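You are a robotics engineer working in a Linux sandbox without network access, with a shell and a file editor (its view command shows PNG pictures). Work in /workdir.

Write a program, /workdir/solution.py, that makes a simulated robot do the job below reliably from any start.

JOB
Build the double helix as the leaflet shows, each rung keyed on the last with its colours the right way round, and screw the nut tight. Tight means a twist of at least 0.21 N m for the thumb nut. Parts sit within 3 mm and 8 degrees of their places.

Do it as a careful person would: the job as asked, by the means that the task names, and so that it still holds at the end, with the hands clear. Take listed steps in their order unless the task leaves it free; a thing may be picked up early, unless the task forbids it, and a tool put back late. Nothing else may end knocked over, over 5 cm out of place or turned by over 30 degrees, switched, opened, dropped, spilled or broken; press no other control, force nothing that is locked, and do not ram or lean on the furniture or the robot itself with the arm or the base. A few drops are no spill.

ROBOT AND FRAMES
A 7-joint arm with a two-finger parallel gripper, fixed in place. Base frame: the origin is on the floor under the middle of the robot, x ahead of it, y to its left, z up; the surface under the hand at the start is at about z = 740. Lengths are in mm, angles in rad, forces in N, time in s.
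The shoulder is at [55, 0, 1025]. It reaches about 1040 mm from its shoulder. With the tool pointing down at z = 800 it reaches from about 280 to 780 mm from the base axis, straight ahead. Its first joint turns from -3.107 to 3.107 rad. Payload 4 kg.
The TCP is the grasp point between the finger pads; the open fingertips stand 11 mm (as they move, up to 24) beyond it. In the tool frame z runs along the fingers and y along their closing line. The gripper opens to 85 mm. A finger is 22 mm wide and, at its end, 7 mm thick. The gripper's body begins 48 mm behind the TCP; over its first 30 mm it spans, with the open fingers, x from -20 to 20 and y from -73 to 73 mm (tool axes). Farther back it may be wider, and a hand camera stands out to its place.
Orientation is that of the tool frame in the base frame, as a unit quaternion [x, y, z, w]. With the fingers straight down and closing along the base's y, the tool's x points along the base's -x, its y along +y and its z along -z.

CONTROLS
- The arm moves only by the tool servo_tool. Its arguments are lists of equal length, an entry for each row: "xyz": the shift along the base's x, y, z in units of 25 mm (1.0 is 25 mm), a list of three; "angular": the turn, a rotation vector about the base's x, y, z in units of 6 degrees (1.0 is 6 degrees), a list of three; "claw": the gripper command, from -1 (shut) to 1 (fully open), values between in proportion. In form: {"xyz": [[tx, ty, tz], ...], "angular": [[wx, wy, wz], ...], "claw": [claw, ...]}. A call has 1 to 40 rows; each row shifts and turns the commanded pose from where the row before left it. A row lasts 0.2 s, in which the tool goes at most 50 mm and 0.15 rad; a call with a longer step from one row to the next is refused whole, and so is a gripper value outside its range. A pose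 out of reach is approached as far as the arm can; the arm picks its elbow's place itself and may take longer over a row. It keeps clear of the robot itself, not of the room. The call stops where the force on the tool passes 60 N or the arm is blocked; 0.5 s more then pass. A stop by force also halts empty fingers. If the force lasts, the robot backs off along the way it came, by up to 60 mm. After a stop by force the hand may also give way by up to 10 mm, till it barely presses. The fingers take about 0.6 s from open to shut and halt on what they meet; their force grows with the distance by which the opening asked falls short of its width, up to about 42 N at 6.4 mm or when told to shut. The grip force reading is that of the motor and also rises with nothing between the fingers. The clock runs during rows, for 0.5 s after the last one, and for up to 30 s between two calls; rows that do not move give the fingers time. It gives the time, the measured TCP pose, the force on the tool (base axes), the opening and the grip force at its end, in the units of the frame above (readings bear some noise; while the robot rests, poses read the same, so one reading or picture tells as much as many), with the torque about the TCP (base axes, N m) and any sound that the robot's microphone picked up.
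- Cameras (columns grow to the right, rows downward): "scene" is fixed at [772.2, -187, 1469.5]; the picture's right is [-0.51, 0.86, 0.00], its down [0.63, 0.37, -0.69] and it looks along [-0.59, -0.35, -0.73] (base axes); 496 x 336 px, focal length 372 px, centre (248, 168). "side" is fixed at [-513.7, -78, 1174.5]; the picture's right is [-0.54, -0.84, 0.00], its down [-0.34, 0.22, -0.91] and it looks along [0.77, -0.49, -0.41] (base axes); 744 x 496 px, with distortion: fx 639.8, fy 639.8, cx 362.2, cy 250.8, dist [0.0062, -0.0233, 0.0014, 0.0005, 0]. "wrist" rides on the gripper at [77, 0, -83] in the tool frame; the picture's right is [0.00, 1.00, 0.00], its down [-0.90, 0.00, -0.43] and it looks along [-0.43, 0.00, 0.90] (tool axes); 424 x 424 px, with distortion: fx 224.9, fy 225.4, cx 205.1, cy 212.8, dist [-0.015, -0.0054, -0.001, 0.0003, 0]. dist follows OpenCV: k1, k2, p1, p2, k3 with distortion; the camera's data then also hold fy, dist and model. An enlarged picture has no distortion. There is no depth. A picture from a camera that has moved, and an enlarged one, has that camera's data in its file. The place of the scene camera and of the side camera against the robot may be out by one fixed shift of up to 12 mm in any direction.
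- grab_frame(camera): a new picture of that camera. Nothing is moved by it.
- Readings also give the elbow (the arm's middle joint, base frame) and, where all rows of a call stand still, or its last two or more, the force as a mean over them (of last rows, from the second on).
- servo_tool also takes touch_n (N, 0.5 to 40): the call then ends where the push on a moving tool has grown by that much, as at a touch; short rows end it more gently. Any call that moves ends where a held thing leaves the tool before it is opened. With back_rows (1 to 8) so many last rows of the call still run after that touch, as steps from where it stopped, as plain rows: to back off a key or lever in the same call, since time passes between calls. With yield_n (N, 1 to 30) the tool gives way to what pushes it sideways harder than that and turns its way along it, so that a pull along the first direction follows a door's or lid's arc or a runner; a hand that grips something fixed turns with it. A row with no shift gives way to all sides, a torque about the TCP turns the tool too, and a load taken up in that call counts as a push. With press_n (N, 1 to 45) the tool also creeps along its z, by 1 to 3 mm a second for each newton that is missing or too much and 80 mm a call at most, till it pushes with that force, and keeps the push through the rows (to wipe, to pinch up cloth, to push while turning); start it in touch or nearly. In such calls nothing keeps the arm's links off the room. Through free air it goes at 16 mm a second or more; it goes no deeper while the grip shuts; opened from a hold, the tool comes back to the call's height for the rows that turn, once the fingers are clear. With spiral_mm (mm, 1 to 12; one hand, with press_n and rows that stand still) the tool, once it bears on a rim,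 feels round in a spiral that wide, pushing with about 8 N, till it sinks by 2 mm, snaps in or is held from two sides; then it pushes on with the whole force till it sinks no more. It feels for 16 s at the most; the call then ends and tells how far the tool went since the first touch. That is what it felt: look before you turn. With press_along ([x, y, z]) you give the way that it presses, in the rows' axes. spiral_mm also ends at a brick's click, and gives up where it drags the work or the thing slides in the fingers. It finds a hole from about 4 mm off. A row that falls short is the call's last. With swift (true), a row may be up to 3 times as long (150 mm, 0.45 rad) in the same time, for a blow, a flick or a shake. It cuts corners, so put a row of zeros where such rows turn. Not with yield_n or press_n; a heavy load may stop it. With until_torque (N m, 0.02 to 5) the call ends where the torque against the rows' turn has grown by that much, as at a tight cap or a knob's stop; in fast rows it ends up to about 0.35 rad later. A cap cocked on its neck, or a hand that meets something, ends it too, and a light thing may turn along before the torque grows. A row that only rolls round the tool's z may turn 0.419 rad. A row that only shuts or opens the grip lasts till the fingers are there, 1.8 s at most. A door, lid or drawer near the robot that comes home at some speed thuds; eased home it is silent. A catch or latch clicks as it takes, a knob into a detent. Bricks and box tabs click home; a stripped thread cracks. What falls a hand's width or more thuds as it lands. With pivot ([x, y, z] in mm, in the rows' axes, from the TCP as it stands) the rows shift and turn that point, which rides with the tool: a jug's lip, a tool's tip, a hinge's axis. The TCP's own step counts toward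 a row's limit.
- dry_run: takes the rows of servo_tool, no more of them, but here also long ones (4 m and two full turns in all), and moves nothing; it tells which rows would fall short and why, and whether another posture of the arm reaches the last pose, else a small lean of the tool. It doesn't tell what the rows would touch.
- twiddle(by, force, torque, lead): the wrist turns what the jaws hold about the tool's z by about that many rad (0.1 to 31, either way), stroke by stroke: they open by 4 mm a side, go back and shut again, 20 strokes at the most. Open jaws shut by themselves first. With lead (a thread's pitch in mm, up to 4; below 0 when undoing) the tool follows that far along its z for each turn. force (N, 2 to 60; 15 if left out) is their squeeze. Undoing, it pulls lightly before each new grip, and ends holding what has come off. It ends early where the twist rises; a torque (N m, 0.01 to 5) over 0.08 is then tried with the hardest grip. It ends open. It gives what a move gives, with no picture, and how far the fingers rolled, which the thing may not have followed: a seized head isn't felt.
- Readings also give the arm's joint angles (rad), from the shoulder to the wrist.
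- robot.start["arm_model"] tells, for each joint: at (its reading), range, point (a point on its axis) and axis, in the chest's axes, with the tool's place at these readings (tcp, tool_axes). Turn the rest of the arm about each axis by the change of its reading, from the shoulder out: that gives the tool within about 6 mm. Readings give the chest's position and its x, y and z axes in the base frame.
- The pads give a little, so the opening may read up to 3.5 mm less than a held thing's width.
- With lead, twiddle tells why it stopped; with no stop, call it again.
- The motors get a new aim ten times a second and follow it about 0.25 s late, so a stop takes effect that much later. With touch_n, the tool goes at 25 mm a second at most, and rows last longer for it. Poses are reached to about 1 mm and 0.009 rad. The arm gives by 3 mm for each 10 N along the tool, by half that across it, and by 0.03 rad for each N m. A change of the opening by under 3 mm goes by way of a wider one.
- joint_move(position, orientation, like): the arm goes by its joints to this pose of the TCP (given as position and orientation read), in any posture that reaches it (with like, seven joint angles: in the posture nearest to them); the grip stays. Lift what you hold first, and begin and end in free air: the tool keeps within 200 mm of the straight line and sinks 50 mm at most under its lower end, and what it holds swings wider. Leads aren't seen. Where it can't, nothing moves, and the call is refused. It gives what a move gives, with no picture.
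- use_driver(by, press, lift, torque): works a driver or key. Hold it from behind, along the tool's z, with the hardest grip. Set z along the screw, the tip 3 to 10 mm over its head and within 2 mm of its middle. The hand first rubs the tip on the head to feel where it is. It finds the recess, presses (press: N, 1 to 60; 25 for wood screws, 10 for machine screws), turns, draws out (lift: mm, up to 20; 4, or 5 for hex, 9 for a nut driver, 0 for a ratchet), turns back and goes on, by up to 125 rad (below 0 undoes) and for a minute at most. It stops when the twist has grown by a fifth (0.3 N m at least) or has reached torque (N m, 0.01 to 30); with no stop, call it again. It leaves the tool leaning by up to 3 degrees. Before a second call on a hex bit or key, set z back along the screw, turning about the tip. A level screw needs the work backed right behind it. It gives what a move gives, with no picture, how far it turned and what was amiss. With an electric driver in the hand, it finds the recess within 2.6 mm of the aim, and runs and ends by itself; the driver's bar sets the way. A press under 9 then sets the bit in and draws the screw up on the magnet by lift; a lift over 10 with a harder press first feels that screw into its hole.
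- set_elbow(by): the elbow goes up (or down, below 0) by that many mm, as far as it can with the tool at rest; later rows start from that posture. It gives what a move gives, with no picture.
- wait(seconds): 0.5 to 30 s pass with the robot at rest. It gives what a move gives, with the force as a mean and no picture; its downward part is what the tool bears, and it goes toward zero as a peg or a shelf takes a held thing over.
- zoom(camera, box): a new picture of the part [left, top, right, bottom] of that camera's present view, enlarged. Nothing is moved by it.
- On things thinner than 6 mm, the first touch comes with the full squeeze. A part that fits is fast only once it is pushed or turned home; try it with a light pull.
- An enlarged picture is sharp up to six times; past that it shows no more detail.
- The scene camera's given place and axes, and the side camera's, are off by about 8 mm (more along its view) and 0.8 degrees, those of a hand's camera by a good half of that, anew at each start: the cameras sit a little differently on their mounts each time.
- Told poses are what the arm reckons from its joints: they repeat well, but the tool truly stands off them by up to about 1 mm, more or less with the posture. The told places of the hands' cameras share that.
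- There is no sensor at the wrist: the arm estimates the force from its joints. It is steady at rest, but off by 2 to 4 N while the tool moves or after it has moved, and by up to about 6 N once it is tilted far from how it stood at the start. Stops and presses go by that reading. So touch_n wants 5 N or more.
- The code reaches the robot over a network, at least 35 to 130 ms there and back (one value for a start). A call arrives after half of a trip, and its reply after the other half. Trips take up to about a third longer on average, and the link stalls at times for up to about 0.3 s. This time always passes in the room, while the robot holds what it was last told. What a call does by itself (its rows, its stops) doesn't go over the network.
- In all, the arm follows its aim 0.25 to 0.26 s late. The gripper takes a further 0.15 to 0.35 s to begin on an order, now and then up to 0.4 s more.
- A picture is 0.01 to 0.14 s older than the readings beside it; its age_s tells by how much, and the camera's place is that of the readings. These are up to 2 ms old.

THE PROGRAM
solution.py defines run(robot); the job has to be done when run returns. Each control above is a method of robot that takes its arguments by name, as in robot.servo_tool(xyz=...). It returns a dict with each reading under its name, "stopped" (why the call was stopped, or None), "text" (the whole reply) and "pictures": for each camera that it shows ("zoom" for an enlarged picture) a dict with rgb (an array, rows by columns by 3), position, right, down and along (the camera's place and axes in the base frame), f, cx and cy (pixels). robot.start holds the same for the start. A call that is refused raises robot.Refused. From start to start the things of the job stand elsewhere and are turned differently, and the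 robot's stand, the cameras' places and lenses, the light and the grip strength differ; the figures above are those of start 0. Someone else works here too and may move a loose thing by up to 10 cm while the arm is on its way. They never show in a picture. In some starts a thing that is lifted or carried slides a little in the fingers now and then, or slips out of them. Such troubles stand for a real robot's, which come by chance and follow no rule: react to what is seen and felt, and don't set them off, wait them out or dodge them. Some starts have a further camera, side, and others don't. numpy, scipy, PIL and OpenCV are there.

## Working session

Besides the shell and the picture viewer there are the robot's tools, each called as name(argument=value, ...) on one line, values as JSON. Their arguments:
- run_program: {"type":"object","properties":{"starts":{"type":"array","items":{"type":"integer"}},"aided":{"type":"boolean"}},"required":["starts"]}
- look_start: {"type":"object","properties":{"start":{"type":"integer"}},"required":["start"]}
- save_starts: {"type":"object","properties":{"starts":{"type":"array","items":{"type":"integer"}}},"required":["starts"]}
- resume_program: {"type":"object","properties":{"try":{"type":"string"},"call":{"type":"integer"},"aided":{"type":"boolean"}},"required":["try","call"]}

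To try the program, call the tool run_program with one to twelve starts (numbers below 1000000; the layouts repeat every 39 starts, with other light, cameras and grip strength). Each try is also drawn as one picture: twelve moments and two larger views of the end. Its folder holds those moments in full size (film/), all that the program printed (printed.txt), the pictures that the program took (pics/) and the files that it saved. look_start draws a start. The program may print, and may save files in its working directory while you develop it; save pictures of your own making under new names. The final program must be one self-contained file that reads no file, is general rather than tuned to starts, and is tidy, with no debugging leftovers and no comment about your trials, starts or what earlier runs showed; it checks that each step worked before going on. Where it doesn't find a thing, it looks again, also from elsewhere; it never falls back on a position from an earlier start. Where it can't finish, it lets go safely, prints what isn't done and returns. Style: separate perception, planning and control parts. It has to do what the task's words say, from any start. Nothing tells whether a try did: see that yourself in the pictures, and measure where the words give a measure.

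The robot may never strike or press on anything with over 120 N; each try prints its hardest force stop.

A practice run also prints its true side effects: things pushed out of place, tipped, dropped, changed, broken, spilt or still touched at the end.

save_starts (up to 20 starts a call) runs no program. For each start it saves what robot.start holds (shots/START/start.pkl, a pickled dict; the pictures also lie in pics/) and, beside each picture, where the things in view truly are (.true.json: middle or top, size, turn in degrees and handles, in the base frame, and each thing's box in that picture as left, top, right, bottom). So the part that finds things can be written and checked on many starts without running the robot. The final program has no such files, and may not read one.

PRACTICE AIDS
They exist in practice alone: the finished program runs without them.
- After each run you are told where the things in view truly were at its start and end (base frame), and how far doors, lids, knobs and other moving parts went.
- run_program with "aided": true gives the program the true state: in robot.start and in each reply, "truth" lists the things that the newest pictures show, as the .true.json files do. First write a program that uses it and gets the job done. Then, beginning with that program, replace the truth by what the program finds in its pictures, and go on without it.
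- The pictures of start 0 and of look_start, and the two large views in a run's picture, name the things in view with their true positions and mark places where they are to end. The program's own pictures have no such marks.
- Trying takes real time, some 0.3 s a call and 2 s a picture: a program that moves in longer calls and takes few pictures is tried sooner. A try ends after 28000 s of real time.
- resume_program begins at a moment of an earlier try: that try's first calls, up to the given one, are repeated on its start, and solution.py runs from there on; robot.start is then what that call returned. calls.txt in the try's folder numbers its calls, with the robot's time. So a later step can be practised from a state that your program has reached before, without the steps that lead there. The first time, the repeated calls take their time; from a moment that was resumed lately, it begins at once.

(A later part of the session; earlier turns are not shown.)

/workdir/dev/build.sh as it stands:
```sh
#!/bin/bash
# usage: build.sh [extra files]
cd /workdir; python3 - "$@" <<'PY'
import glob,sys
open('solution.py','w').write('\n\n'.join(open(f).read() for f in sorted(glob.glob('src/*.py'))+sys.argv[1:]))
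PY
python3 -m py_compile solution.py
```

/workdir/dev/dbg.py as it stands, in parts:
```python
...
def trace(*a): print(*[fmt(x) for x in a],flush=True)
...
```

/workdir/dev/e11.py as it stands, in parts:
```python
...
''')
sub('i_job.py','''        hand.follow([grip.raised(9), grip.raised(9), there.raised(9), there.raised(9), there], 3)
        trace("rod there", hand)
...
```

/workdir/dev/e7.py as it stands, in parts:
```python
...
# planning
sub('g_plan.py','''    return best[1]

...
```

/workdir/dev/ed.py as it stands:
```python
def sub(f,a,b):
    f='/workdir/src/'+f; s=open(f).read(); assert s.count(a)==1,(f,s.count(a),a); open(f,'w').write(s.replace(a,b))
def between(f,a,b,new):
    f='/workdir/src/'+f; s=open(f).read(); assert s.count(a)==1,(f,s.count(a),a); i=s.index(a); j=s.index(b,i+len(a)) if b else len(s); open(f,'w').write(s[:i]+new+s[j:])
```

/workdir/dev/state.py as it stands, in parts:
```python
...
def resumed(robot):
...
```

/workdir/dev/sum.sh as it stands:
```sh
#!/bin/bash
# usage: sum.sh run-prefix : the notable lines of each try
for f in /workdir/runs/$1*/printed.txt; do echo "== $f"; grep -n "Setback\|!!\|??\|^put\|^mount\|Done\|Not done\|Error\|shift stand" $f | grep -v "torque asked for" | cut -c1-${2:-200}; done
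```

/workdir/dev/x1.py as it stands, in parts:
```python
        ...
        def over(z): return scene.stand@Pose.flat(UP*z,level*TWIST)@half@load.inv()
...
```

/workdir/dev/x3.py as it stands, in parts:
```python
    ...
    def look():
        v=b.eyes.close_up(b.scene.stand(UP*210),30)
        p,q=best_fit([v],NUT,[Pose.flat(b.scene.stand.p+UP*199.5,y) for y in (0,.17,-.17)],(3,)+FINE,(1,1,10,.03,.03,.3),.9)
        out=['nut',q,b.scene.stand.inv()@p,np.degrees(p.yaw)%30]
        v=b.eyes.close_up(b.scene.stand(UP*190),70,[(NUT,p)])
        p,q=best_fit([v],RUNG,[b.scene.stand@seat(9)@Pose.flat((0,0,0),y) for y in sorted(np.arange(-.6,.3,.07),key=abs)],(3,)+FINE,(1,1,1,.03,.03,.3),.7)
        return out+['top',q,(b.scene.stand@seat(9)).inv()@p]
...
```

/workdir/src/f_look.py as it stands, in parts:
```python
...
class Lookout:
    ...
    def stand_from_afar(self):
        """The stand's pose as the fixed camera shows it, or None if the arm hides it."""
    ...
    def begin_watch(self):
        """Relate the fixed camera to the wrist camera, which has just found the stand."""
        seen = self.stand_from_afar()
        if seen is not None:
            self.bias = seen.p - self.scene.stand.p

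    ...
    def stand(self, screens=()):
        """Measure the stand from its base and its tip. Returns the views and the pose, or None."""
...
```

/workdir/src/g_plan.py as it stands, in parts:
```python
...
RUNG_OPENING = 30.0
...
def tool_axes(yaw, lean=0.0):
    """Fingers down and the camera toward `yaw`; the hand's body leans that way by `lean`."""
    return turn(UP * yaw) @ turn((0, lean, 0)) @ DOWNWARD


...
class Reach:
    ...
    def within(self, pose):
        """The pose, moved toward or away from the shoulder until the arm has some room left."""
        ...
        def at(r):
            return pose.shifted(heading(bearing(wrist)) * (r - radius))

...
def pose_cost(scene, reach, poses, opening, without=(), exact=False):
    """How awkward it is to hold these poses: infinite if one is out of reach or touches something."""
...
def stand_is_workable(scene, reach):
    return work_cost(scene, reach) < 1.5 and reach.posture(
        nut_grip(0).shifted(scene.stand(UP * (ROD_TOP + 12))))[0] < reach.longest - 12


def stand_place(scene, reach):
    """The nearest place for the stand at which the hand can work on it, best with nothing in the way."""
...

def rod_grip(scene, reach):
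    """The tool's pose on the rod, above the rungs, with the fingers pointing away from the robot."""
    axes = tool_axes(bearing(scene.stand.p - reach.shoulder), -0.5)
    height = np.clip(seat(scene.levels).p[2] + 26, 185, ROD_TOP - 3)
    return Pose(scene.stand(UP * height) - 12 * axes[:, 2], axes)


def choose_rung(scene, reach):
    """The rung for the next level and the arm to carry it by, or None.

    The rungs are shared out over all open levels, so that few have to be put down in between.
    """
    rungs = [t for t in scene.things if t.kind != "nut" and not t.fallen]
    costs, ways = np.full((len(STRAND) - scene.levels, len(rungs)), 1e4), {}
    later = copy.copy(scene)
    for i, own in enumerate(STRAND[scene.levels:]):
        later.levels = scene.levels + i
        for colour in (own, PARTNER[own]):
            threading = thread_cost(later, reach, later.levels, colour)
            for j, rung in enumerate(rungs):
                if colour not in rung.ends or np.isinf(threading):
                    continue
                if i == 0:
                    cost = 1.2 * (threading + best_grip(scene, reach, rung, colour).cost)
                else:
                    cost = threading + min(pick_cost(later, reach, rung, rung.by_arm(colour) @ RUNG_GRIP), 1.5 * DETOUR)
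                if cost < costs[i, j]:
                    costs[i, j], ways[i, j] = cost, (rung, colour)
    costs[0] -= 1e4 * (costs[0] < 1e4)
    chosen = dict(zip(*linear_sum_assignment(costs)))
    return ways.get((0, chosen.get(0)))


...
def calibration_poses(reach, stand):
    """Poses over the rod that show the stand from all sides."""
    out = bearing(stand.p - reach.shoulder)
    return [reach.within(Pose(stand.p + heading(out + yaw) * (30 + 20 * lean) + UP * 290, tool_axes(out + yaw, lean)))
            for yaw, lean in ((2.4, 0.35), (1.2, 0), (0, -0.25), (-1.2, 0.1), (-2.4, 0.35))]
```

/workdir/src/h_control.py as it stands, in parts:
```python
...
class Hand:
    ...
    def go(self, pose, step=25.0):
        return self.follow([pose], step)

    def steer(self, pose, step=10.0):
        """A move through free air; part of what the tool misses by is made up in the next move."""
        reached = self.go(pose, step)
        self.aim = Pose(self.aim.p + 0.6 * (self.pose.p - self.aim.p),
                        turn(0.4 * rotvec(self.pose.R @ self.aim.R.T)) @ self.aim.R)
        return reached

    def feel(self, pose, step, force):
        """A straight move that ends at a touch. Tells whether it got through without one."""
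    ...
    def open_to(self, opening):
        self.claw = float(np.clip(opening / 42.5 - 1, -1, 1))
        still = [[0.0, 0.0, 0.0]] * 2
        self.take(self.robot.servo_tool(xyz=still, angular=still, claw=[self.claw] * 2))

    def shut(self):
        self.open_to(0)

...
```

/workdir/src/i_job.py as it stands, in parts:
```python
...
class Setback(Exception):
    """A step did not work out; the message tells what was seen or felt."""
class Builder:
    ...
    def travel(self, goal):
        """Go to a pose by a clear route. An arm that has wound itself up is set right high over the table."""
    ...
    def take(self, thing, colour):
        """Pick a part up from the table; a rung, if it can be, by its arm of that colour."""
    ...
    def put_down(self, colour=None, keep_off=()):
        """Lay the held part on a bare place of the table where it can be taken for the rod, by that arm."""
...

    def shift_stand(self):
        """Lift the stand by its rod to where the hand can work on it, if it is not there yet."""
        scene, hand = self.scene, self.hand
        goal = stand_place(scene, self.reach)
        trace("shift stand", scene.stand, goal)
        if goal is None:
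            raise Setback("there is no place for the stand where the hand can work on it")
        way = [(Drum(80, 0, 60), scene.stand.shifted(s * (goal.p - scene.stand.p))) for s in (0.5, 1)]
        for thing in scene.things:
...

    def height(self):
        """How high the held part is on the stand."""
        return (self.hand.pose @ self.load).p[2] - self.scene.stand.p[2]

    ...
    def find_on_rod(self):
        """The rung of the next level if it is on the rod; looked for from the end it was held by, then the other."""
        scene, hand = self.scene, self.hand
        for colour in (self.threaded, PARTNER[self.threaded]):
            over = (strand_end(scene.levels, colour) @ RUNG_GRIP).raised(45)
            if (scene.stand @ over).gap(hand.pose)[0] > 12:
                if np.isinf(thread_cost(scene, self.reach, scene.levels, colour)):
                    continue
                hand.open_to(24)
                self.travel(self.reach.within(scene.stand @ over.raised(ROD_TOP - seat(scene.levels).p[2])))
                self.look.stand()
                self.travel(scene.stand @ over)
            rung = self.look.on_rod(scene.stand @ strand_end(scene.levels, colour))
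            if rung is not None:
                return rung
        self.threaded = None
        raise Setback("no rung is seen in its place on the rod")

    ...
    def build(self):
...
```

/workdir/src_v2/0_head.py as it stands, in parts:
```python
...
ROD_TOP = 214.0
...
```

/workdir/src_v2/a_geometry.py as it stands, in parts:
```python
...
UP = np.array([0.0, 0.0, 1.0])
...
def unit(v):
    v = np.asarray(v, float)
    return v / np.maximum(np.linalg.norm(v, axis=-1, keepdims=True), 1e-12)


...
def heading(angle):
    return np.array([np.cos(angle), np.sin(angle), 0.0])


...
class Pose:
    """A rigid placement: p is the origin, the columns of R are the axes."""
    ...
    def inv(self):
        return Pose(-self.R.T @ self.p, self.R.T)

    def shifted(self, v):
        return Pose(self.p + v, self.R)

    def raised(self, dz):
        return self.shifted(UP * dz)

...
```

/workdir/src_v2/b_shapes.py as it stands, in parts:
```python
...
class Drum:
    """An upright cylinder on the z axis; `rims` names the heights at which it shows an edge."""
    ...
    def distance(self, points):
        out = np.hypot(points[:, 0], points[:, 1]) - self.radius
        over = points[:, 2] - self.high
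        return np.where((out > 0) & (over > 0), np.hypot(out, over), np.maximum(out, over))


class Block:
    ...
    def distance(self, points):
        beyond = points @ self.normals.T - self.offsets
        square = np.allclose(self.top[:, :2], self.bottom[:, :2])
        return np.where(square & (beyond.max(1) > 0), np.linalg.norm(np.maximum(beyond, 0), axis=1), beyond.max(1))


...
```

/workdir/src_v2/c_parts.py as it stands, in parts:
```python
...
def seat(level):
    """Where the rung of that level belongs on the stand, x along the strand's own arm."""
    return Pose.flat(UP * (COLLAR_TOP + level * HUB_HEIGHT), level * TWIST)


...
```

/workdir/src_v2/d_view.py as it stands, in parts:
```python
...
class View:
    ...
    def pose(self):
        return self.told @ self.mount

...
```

resume_program(try="033_start54", call=45)

```text
start 54: the program ran to its end; ended at 114 s after 21 calls; force stops 0; side effects: none; picture: runs/035_start54/film.png
truly, at the start (base frame, mm): helix stand middle [140.0, -688.0, 847.0], turned 91.0 degrees; red and yellow rung middle [144.0, -478.0, 753.0], turned -56.0 degrees; green and blue rung middle [-178.0, -572.0, 752.0], turned 118.0 degrees; red and yellow rung middle [13.0, -637.0, 753.0], turned -85.0 degrees; green and blue rung middle [448.0, -463.0, 753.0], turned 111.0 degrees; green and blue rung middle [9.0, -459.0, 753.0], turned -84.0 degrees; red and yellow rung middle [261.0, -667.0, 753.0], turned 84.0 degrees; green and blue rung middle [-68.0, -484.0, 753.0], turned 100.0 degrees; red and yellow rung middle [-60.0, -685.0, 753.0], turned -84.0 degrees; red and yellow rung middle [353.0, -714.0, 753.0], turned -77.0 degrees; green and blue rung middle [275.0, -470.0, 753.0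], turned -108.0 degrees; thumb nut middle [425.0, -610.0, 749.0], turned -82.0 degrees
truly, at the end (base frame, mm): helix stand middle [137.0, -686.0, 847.0], turned 87.0 degrees; red and yellow rung middle [144.0, -478.0, 753.0], turned -56.0 degrees; green and blue rung middle [-178.0, -572.0, 752.0], turned 118.0 degrees; red and yellow rung middle [13.0, -637.0, 753.0], turned -85.0 degrees; green and blue rung middle [448.0, -463.0, 753.0], turned 111.0 degrees; green and blue rung middle [9.0, -459.0, 753.0], turned -84.0 degrees; red and yellow rung middle [261.0, -667.0, 753.0], turned 84.0 degrees; green and blue rung middle [-68.0, -484.0, 753.0], turned 100.0 degrees; red and yellow rung middle [-60.0, -685.0, 753.0], turned -84.0 degrees; red and yellow rung middle [353.0, -714.0, 753.0], turned -77.0 degrees; green and blue rung middle [275.0, -470.0, 753.0], turned -108.0 degrees; thumb nut middle [425.0, -610.0, 749.0], turned -82.0 degrees; helix leaflet middle [220.0, -922.0, 873.0], turned -179.0 degrees
shift stand <139.8 -687.6 740.6|0.0 0.0 91.1> <135.6 -651.8 740.6|0.0 0.0 91.1>
travel True t98 <137.4 -660.5 975.3|0.2 -28.6 -83.2> e[0. 0. 0.] F[-0.6, 1.5, 0.2] o30.4 j[-1.6  0.6 -0.2  1.4  0.2  0.7 -0.1]   [562.36 0.65 0.60 -0.00]
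#0 stand stand 0.89 0.85 <139.9 -687.1 740.0|0.0 -0.0 91.0>
rod t103 <139.4 -681.9 935.5|-0.0 -28.8 -83.0> e[ 0.1 -0.4 -0. ] F[0.4, 1.9, 1.0] o8.0 j[-1.6  0.7 -0.2  1.4  0.2  0.6 -0.1]  
?? short t105 <139.0 -681.5 941.2|-0.3 -28.1 -83.2> e[-0.3  0.  -9.3] F[-1.5, 4.3, -11.8] o8.0 j[-1.6  0.7 -0.2  1.4  0.2  0.6 -0.1]   <139.3 -681.5 950.5|0.0 -28.6 -83.4> None
rod up t105 <139.0 -681.5 941.2|-0.3 -28.1 -83.2> e[-0.3  0.  -9.3] F[-1.5, 4.3, -11.8] o8.0 j[-1.6  0.7 -0.2  1.4  0.2  0.6 -0.1]  
rod up t108 <134.4 -648.0 950.6|-0.3 -28.9 -83.2> e[-0.6 -1.9 -0.5] F[-0.2, -1.0, -9.1] o8.0 j[-1.6  0.6 -0.2  1.5  0.2  0.6 -0.1]  
rod there t110 <134.1 -652.4 949.3|-0.2 -30.0 -83.2> e[-0.9 -6.3  0. ] F[0.2, -0.2, -9.4] o8.0 j[-1.6  0.6 -0.2  1.5  0.2  0.5 -0.1] stopped in row 6: the force on the tool changed by as much as was asked; the commanded pose now lies on the row's line,  
#1 stand stand 0.89 0.89 <136.8 -685.6 739.8|0.0 -0.1 87.4>
<136.8 -685.9 739.8|0.0 0.0 87.4> False t113 <131.4 -629.1 988.3|-0.2 -30.0 -83.2> e[ 0.2  0.7 -0.2] F[-0.7, 1.5, 0.0] o29.6 j[-1.6  0.5 -0.2  1.5  0.2  0.6 -0.1]
```

```bash
cd /workdir/dev && cat > e12.py <<'E'
from ed import *
between('g_plan.py','''def rod_grip(scene, reach):''','''def choose_rung''','''def rod_grip(scene, reach, shift):
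    """The tool's pose on the rod for sliding the stand by `shift`, or None.

    So that the stand does not tip, the grip is low, and best with the fingers closing along the way.
    """
    height = min(seat(scene.levels).p[2] + 30, ROD_TOP - 3)

    def cost(grip):
        poses = [reach.within(grip @ Pose(-UP * 45)), grip, grip.shifted(shift)]
        tipping = height / 100 * abs(heading(grip.yaw) @ unit(shift))
        return tipping + pose_cost(scene, reach, poses, RUNG_OPENING, ("stand",))

    best = min((Pose(scene.stand(UP * height), tool_axes(yaw, 0.65)) @ Pose(-UP * 14)
                for yaw in np.radians(np.arange(0, 360, 15))), key=cost)
    return best if np.isfinite(cost(best)) else None


''')
between('i_job.py','''    def shift_stand(self):''','''    def height(self):''','''    def measure_stand(self):
        """Measure the stand from above, with an empty hand."""
        self.hand.open_to(RUNG_OPENING)
        self.travel(calibration_poses(self.reach, self.scene.stand)[2])
        if self.look.stand() is None:
            raise Setback("the stand is not where it was")

    def shift_stand(self):
        """Slide the stand by its rod to where the hand can work on it, first clearing its way."""
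        scene, hand = self.scene, self.hand
        self.measure_stand()
        goal = stand_place(scene, self.reach)
        trace("shift stand", scene.stand, goal)
        if goal is None:
            raise Setback("there is no place for the stand where the hand can work on it")
        shift = goal.p - scene.stand.p
        way = [(Drum(80, 0, 60), scene.stand.shifted(s * shift)) for s in (0.5, 1)]
        for thing in scene.things:
            if any(solid.distance(at.inv()(thing.pose(thing.spine))).min() < 12 for solid, at in way):
                self.take(thing, thing.kind)
                self.put_down(keep_off=way)
                return
        grip = rod_grip(scene, self.reach, shift)
        if grip is None:
            raise Setback("there is no way for the hand to take the stand")
        self.travel(self.reach.within(grip @ Pose(-UP * 45)))
        hand.steer(grip @ Pose(-UP * 30))
        if not hand.feel(grip, 5, 8):
            raise Setback("the fingers met something at the rod")
        hand.shut()
        trace("rod", hand)
        if abs(hand.opening - 8) > 3.5:
            raise Setback("the fingers did not close on the rod")
        hand.go(grip.shifted(shift), 3)
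        trace("rod there", hand)
        hand.open_to(RUNG_OPENING)
        scene.stand = scene.stand.shifted((hand.pose.p - grip.p) * (1, 1, 0))
        hand.go(hand.aim @ Pose(-UP * 45))
        self.measure_stand()

''')
sub('i_job.py','''                hand.open_to(24)
                self.travel(self.reach.within(scene.stand @ over.raised(ROD_TOP - seat(scene.levels).p[2])))
                self.look.stand()
''','''                self.measure_stand()
''')
E
python e12.py; cd ..; cat > dev/x9.py <<'E'
def run(robot):
    b=resumed(robot); hand,scene=b.hand,b.scene
    b.look.begin_watch()
    b.shift_stand()
    trace(scene.stand, stand_is_workable(scene,b.reach),hand)
E
dev/build.sh dev/dbg.py dev/state.py dev/x9.py
```

```text
(no output)
```

resume_program(try="033_start54", call=45)

```text
start 54: the program ran to its end; ended at 126 s after 29 calls; force stops 0; side effects: none; picture: runs/036_start54/film.png
truly, at the start (base frame, mm): helix stand middle [140.0, -688.0, 847.0], turned 91.0 degrees; red and yellow rung middle [144.0, -478.0, 753.0], turned -56.0 degrees; green and blue rung middle [-178.0, -572.0, 752.0], turned 118.0 degrees; red and yellow rung middle [13.0, -637.0, 753.0], turned -85.0 degrees; green and blue rung middle [448.0, -463.0, 753.0], turned 111.0 degrees; green and blue rung middle [9.0, -459.0, 753.0], turned -84.0 degrees; red and yellow rung middle [261.0, -667.0, 753.0], turned 84.0 degrees; green and blue rung middle [-68.0, -484.0, 753.0], turned 100.0 degrees; red and yellow rung middle [-60.0, -685.0, 753.0], turned -84.0 degrees; red and yellow rung middle [353.0, -714.0, 753.0], turned -77.0 degrees; green and blue rung middle [275.0, -470.0, 753.0], turned -108.0 degrees; thumb nut middle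 [425.0, -610.0, 749.0], turned -82.0 degrees
truly, at the end (base frame, mm): helix stand middle [137.0, -655.0, 847.0], turned 92.0 degrees; red and yellow rung middle [144.0, -478.0, 753.0], turned -56.0 degrees; green and blue rung middle [-178.0, -572.0, 752.0], turned 118.0 degrees; red and yellow rung middle [13.0, -637.0, 753.0], turned -85.0 degrees; green and blue rung middle [448.0, -463.0, 753.0], turned 111.0 degrees; green and blue rung middle [9.0, -459.0, 753.0], turned -84.0 degrees; red and yellow rung middle [261.0, -667.0, 753.0], turned 84.0 degrees; green and blue rung middle [-68.0, -484.0, 753.0], turned 100.0 degrees; red and yellow rung middle [-60.0, -685.0, 753.0], turned -84.0 degrees; red and yellow rung middle [353.0, -714.0, 753.0], turned -77.0 degrees; green and blue rung middle [275.0, -470.0, 753.0], turned -108.0 degrees; thumb nut middle [425.0, -610.0, 749.0], turned -82.0 degrees; helix leaflet middle [220.0, -922.0, 873.0], turned -179.0 degrees
#0 begin_watch #1 stand_from_afar afar 0.90 [  5.35 -10.51]
travel True t99 <142.9 -712.2 1030.1|0.2 -14.4 -83.2> e[0. 0. 0.] F[1.3, 1.5, -0.9] o30.4 j[-1.5  0.9 -0.1  0.5  0.1  1.5 -0. ]   [709.82 1.46 0.99 0.00]
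#2 stand stand 0.90 0.90 <139.5 -687.4 740.1|0.0 0.0 91.1>
shift stand <139.7 -687.4 740.1|0.0 0.0 91.1> <135.6 -651.6 740.1|0.0 0.0 91.1>
#3 stand_has_moved #4 stand_from_afar afar 0.91 [ 0.11 -0.22]
#5 stand_has_moved #6 stand_from_afar afar 0.91 [ 0.08 -0.21]
travel True t107 <174.4 -678.5 843.3|-0.1 37.3 15.3> e[0. 0. 0.] F[1.0, 0.8, -1.7] o30.4 j[-1.2  1.2 -0.1  0.6  0.8  1.5  1.2]   [698.45 1.46 0.79 1.26]
rod t112 <148.1 -685.7 807.8|-0.1 37.3 14.8> e[ 0.2 -0.5  0.5] F[0.7, 0.8, -0.1] o8.0 j[-1.2  1.2 -0.1  0.7  0.8  1.4  1.2]  
rod there t115 <144.8 -652.5 807.7|-0.4 37.4 14.9> e[ 1.  -3.1  0.4] F[3.5, -5.7, -1.1] o8.0 j[-1.2  1.1 -0.1  0.9  0.8  1.3  1.1]  
#7 stand_has_moved #8 stand_from_afar afar 0.91 [0.14 0.52]
#9 stand_has_moved #10 stand_from_afar afar 0.92 [0.12 0.5 ]
travel True t126 <140.1 -678.9 1030.0|-0.1 -14.5 -83.0> e[0. 0. 0.] F[0.1, 1.4, 0.8] o29.6 j[-1.5  0.8 -0.   0.8  0.   1.3  0. ]   [679.95 1.33 0.97 0.00]
#11 stand stand 0.91 0.90 <136.4 -654.2 740.2|0.0 -0.0 91.7>
<136.5 -654.3 740.2|0.0 0.0 91.7> True t126 <140.1 -678.9 1030.0|-0.1 -14.5 -83.0> e[0. 0. 0.] F[0.1, 1.4, 0.8] o29.6 j[-1.5  0.8 -0.   0.8  0.   1.3  0. ]
```

```bash
cd /workdir; python dev/mkresume.py 032_start16 8; cat > dev/x9.py <<'E'
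def run(robot):
    global MOST_STEPS
    b=resumed(robot); hand,scene=b.hand,b.scene
    trace('now',b.look.stand_from_afar(),scene.stand,hand)
    b.stale=False
    MOST_STEPS=4
    b.build()
    trace(scene.stand,scene.levels)
    scene.stand=scene.stand.shifted((30,25,0))
    MOST_STEPS=5
    b.build()
    trace(scene.stand,scene.levels)
E
dev/build.sh dev/dbg.py dev/state.py dev/x9.py
```

```text
(no output)
```

resume_program(try="032_start16", call=42)

```text
start 16: the program ran to its end; ended at 280 s after 161 calls; force stops 0; side effects: none; picture: runs/037_start16/film.png
truly, at the start (base frame, mm): helix stand middle [220.0, -411.0, 847.0], turned -69.0 degrees; red and yellow rung middle [359.0, -431.0, 753.0], turned -92.0 degrees; green and blue rung middle [-95.0, -592.0, 753.0], turned 82.0 degrees; red and yellow rung middle [135.0, -596.0, 753.0], turned -116.0 degrees; green and blue rung middle [524.0, -429.0, 753.0], turned 119.0 degrees; green and blue rung middle [85.0, -445.0, 753.0], turned -88.0 degrees; red and yellow rung middle [268.0, -609.0, 753.0], turned 66.0 degrees; green and blue rung middle [-7.0, -416.0, 753.0], turned 88.0 degrees; red and yellow rung middle [-7.0, -583.0, 753.0], turned -81.0 degrees; red and yellow rung middle [443.0, -581.0, 753.0], turned -85.0 degrees; green and blue rung middle [435.0, -445.0, 753.0], turned -94.0 degrees; thumb nut middle [525.0, -602.0, 749.0], turned -113.0 degrees
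truly, at the end (base frame, mm): helix stand middle [226.0, -461.0, 847.0], turned -52.0 degrees; red and yellow rung middle [359.0, -431.0, 753.0], turned -92.0 degrees; green and blue rung middle [-95.0, -592.0, 753.0], turned 82.0 degrees; red and yellow rung middle [125.0, -581.0, 753.0], turned 1.0 degrees; green and blue rung middle [524.0, -429.0, 753.0], turned 119.0 degrees; green and blue rung middle [225.0, -460.0, 795.0], turned -16.0 degrees; red and yellow rung middle [225.0, -460.0, 778.0], turned -52.0 degrees; green and blue rung middle [-7.0, -416.0, 753.0], turned 88.0 degrees; red and yellow rung middle [-7.0, -583.0, 753.0], turned -81.0 degrees; red and yellow rung middle [443.0, -581.0, 753.0], turned -85.0 degrees; green and blue rung middle [435.0, -445.0, 753.0], turned -94.0 degrees; thumb nut middle [525.0, -602.0, 749.0], turned -113.0 degrees; helix leaflet middle [233.0, -840.0, 873.0], turned 163.0 degrees
|0.2 -20.2 -100.1> e[0. 0. 0.] F[2.0, 0.5, 1.1] o85.1 j[-1.5  0.1  0.3  1.6 -0.   1.2  0. ]   [526.68 1.16 0.92 0.00]
leaflet 1.00 <260.4 -746.5 744.6|0.1 0.3 163.6>
stock 4 <225.5 -461.2 740.8|0.0 0.0 -52.3> [[red <126.2 -581.6 740.6|0.0 0.0 1.5>] [green <-6.6 -415.8 740.6|0.0 0.0 89.1>] [green <524.2 -429.4 740.6|0.0 0.0 119.5>] [red <-6.3 -582.7 740.6|0.0 0.0 -80.6>] [green <-94.9 -592.4 740.6|0.0 0.0 82.6>] [green <435.3 -445.0 740.7|0.0 0.0 -93.3>] [red <358.8 -431.1 740.7|0.0 0.0 -91.4>] [red <442.6 -580.8 740.6|0.0 0.0 -84.2>] [green <85.3 -444.7 740.6|0.0 0.0 -87.0>] [nut <525.7 -602.6 740.0|0.0 0.0 7.2>]]
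#45 begin_watch #46 stand_from_afar afar 0.92 [-0.09  0.01]
level 1 green <85.3 -444.7 740.6|0.0 0.0 -87.0>
#47 stand_has_moved #48 stand_from_afar afar 0.90 [-0.05  0.03]
travel True t246 <87.3 -477.8 824.1|-0.1 20.2 -87.1> e[0. 0. 0.] F[-0.4, 0.3, 1.4] o29.6 j[-1.4  0.9  0.1  1.3 -0.1  1.3  0.1]   [591.43 1.32 0.97 -0.00]
#49 neighbours #50 measure measure green 0.97 <0.3 0.1 0.2|0.0 0.1 0.1> 0.98
shut t252 <86.6 -478.8 769.6|-0.1 19.9 -88.0> e[ 0.3 -0.1 -0.1] F[0.6, -0.7, 2.8] o14.1 j[-1.4  1.   0.1  1.3 -0.1  1.2  0.1]  
#51 held held 0.95 <-21.1 -0.1 38.1|-0.1 19.7 -0.1>
#52 stand_has_moved #53 stand_from_afar afar 0.89 [-0.07  0.05]
#54 stand_has_moved #55 stand_from_afar afar 0.91 [ 0.   -0.02]
travel True t260 <257.3 -470.2 1028.9|0.4 19.7 -16.4> e[0. 0. 0.] F[-0.7, 0.7, 2.7] o14.1 j[-1.1  0.7 -0.1  1.   0.3  1.7  0.7]   [652.49 1.73 0.96 0.76]
#56 held held 0.88 <-20.6 0.1 37.8|-0.1 19.8 -0.0>
#57 stand stand 0.88 0.96 <226.5 -461.1 740.8|0.0 -0.1 -52.3>
top rung 0.85 <-0.3 0.5 0.6|0.1 -0.1 -0.0>
#58 held held 0.89 <-20.9 -0.2 38.0|-0.2 19.8 0.0>
over tip t264 <257.3 -470.7 986.7|0.1 19.9 -16.2> e[-0.  -0.1  0.1] F[1.5, 0.0, 3.7] o14.1 j[-1.1  0.7 -0.1  1.1  0.3  1.6  0.7]   <-0.1 -0.3 0.3|-0.1 0.1 0.0>
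#59 held held 0.89 <-20.8 -0.4 38.2|-0.1 19.8 0.1>
threaded t266 <257.2 -470.8 971.5|0.1 19.9 -16.2> e[-0.2 -0.3  0. ] F[0.3, -0.3, 3.8] o14.1 j[-1.1  0.7 -0.1  1.1  0.3  1.6  0.7]   201.84
slide t273 <257.1 -469.9 819.5|-0.0 19.9 -16.1> e[-0.3  0.6 -1.2] F[1.2, 0.2, 3.7] o14.1 j[-1.1  0.9 -0.1  1.3  0.3  1.2  0.6]   49.83
#60 held held 0.83 <-21.0 0.3 37.8|0.1 19.8 0.1>
#61 held held 0.82 <-21.0 -0.1 38.1|-0.2 19.9 0.0>
seat t275 <257.4 -470.1 812.4|-0.1 20.1 -16.2> e[-0.2 -0.3  2.1] F[0.0, 0.3, 7.4] o14.1 j[-1.1  0.9 -0.1  1.3  0.3  1.2  0.6]   0.05
#62 on_rod on rod 0.91 <-0.4 0.1 0.3|0.2 -0.0 0.2>
<226.3 -461.1 740.8|0.0 0.0 -52.3> 2
```

```bash
cd /workdir && dev/sum.sh 037 220 | head -60; wc -l src/*.py; cat dev/build.sh; cat dev/dbg.py
```

```text
== /workdir/runs/037_start16/printed.txt
4:#1 stand_has_moved ?? short t81 <168.7 -563.7 845.1|-0.4 15.3 62.5> e[19.2  2.2 20.7] F[16.6, -3.6, 31.2] o30.4 j[-1.7  0.8 -0.7  1.6  0.9  0.9  1.7]   <149.5 -565.9 824.4|-0.0 20.0 64.3> None
5:Setback: the hand met something on its way.
26:put t150 <152.6 -581.0 767.5|-0.7 -0.2 0.2> e[-0.2 -0.2  1.5] F[0.3, 1.1, 5.2] o14.1 j[-1.8  1.1 -0.7  1.3  0.7  1.   0.9]   0.00 <-0.1 -0.1 -0.0|0.0 -0.1 -0.0>
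49:?? short t198 <239.4 -471.6 1076.7|-0.1 20.0 -52.3> e[0. 0. 0.] F[0.9, -0.9, 1.7] o29.6 j[-1.2  0.8 -0.1  0.7  0.2  2.1  0.2]  ['out of reach, approached as far as the arm can: row 10 (row 10: joint 6 at its end (1 is
50:Setback: the stand has been moved.
    41 src/0_head.py
    84 src/a_geometry.py
   154 src/b_shapes.py
   119 src/c_parts.py
   153 src/d_view.py
   202 src/e_detect.py
    72 src/e_fallen.py
    25 src/f_calib.py
   223 src/f_look.py
   543 src/g_plan.py
   120 src/h_control.py
   547 src/i_job.py
  2283 total
#!/bin/bash
# usage: build.sh [extra files]
cd /workdir; python3 - "$@" <<'PY'
import glob,sys
open('solution.py','w').write('\n\n'.join(open(f).read() for f in sorted(glob.glob('src/*.py'))+sys.argv[1:]))
PY
python3 -m py_compile solution.py
np.set_printoptions(suppress=True,precision=2,linewidth=200)
def fmt(x):
    if isinstance(x,Pose):
        r=np.degrees(rotvec(turn(-UP*x.yaw)@x.R))
        if abs(r[0])>90: r=np.degrees(rotvec(turn(-UP*x.yaw)@x.R@DOWNWARD))
        return '<%.1f %.1f %.1f|%.1f %.1f %.1f>'%(*x.p,r[0],r[1],np.degrees(x.yaw))
    if isinstance(x,Hand):
        o=x.reply
        extra=[l for l in o['text'].split('\n') if l.split(':')[0] not in ('time','position','orientation','force','mean force','ft_torque','opening','gripper_force','joint angles','elbow','chest position','chest axes',"joints allow a turn about the tool's z of") and not l.startswith('stopped')]
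        return 't%.0f %s e%s F%s o%.1f j%s %s %s'%(o['time'],fmt(x.pose),(x.pose.p-x.aim.p).round(1),o['force'],o['opening'],np.round(o['joint angles'],1),(o['stopped'] or '')[:120],extra or '')
    if isinstance(x,(float,np.floating)): return '%.2f'%x
    if isinstance(x,(list,tuple)): return '['+' '.join(fmt(y) for y in x)+']'
    return str(x)
def trace(*a): print(*[fmt(x) for x in a],flush=True)
_take=Hand.take
def _take2(self,reply,anchor=False):
    _take(self,reply,anchor)
    t=reply.get('text','')
    if 'heard' in t or (reply.get('stopped') and "row's line" not in reply['stopped']): trace('!!',self)
Hand.take=_take2
_follow=Hand.follow
def _follow2(self,poses,step=40.0,**o):
    ok=_follow(self,poses,step,**o)
    if not ok and not o: trace('?? short',self,poses[-1],self.reply['stopped'])
    return ok
Hand.follow=_follow2
import pickle
SNAPS=[]; NPIC=[0]
def enc(x):
    if isinstance(x,Pose): return ('P',x.p,x.R)
    if isinstance(x,Thing): return ('T',x.kind,enc(x.pose),x.fallen)
    for n in ('RUNG','NUT','STAND'):
        if x is globals()[n]: return ('S',n)
    if isinstance(x,View): return ('V',x.index,enc(x.mount),enc(x.screens[0][1]) if x.screens else None,x.opening)
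    if isinstance(x,(list,tuple)): return ('L',[enc(y) for y in x])
    return ('X',x)
def snap_scene(scene,eyes):
    h=eyes.hand
    return dict(table=scene.table,stand=enc(scene.stand),levels=scene.levels,leaflet=enc(scene.leaflet),things=enc(scene.things),
      spread=None if scene.spread is None else scene.spread.points,ground=None if scene.ground is None else scene.ground.points,
      mount=enc(eyes.mount),cal=eyes.calibrated,pose=enc(h.pose),aim=enc(h.aim),roll=h.roll,opening=h.opening,pic=NPIC[0])
def _wrap(name):
    f=getattr(Lookout,name)
    def g(self,*a):
        if RECORD:
            SNAPS.append(dict(name=name,args=enc(a),**snap_scene(self.scene,self.eyes)))
            print('#%d %s'%(len(SNAPS)-1,name),end=' ')
            pickle.dump(SNAPS,open('snaps.pkl','wb'))
        return f(self,*a)
    setattr(Lookout,name,g)
RECORD=__name__=='<run_path>'
for _n in [n for n in vars(Lookout) if not n.startswith('_') and n not in ('screens','rungs','take_stock','stands','follow_top_rung','leaflet')]: _wrap(_n)
def _count(name):
    f=getattr(Eyes,name)
    def g(self,*a,**k):
        v=f(self,*a,**k); v.index=NPIC[0]; v.opening=self.hand.opening; NPIC[0]+=1
        return v
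    setattr(Eyes,name,g)
_count('frame'); _count('close_up')
```

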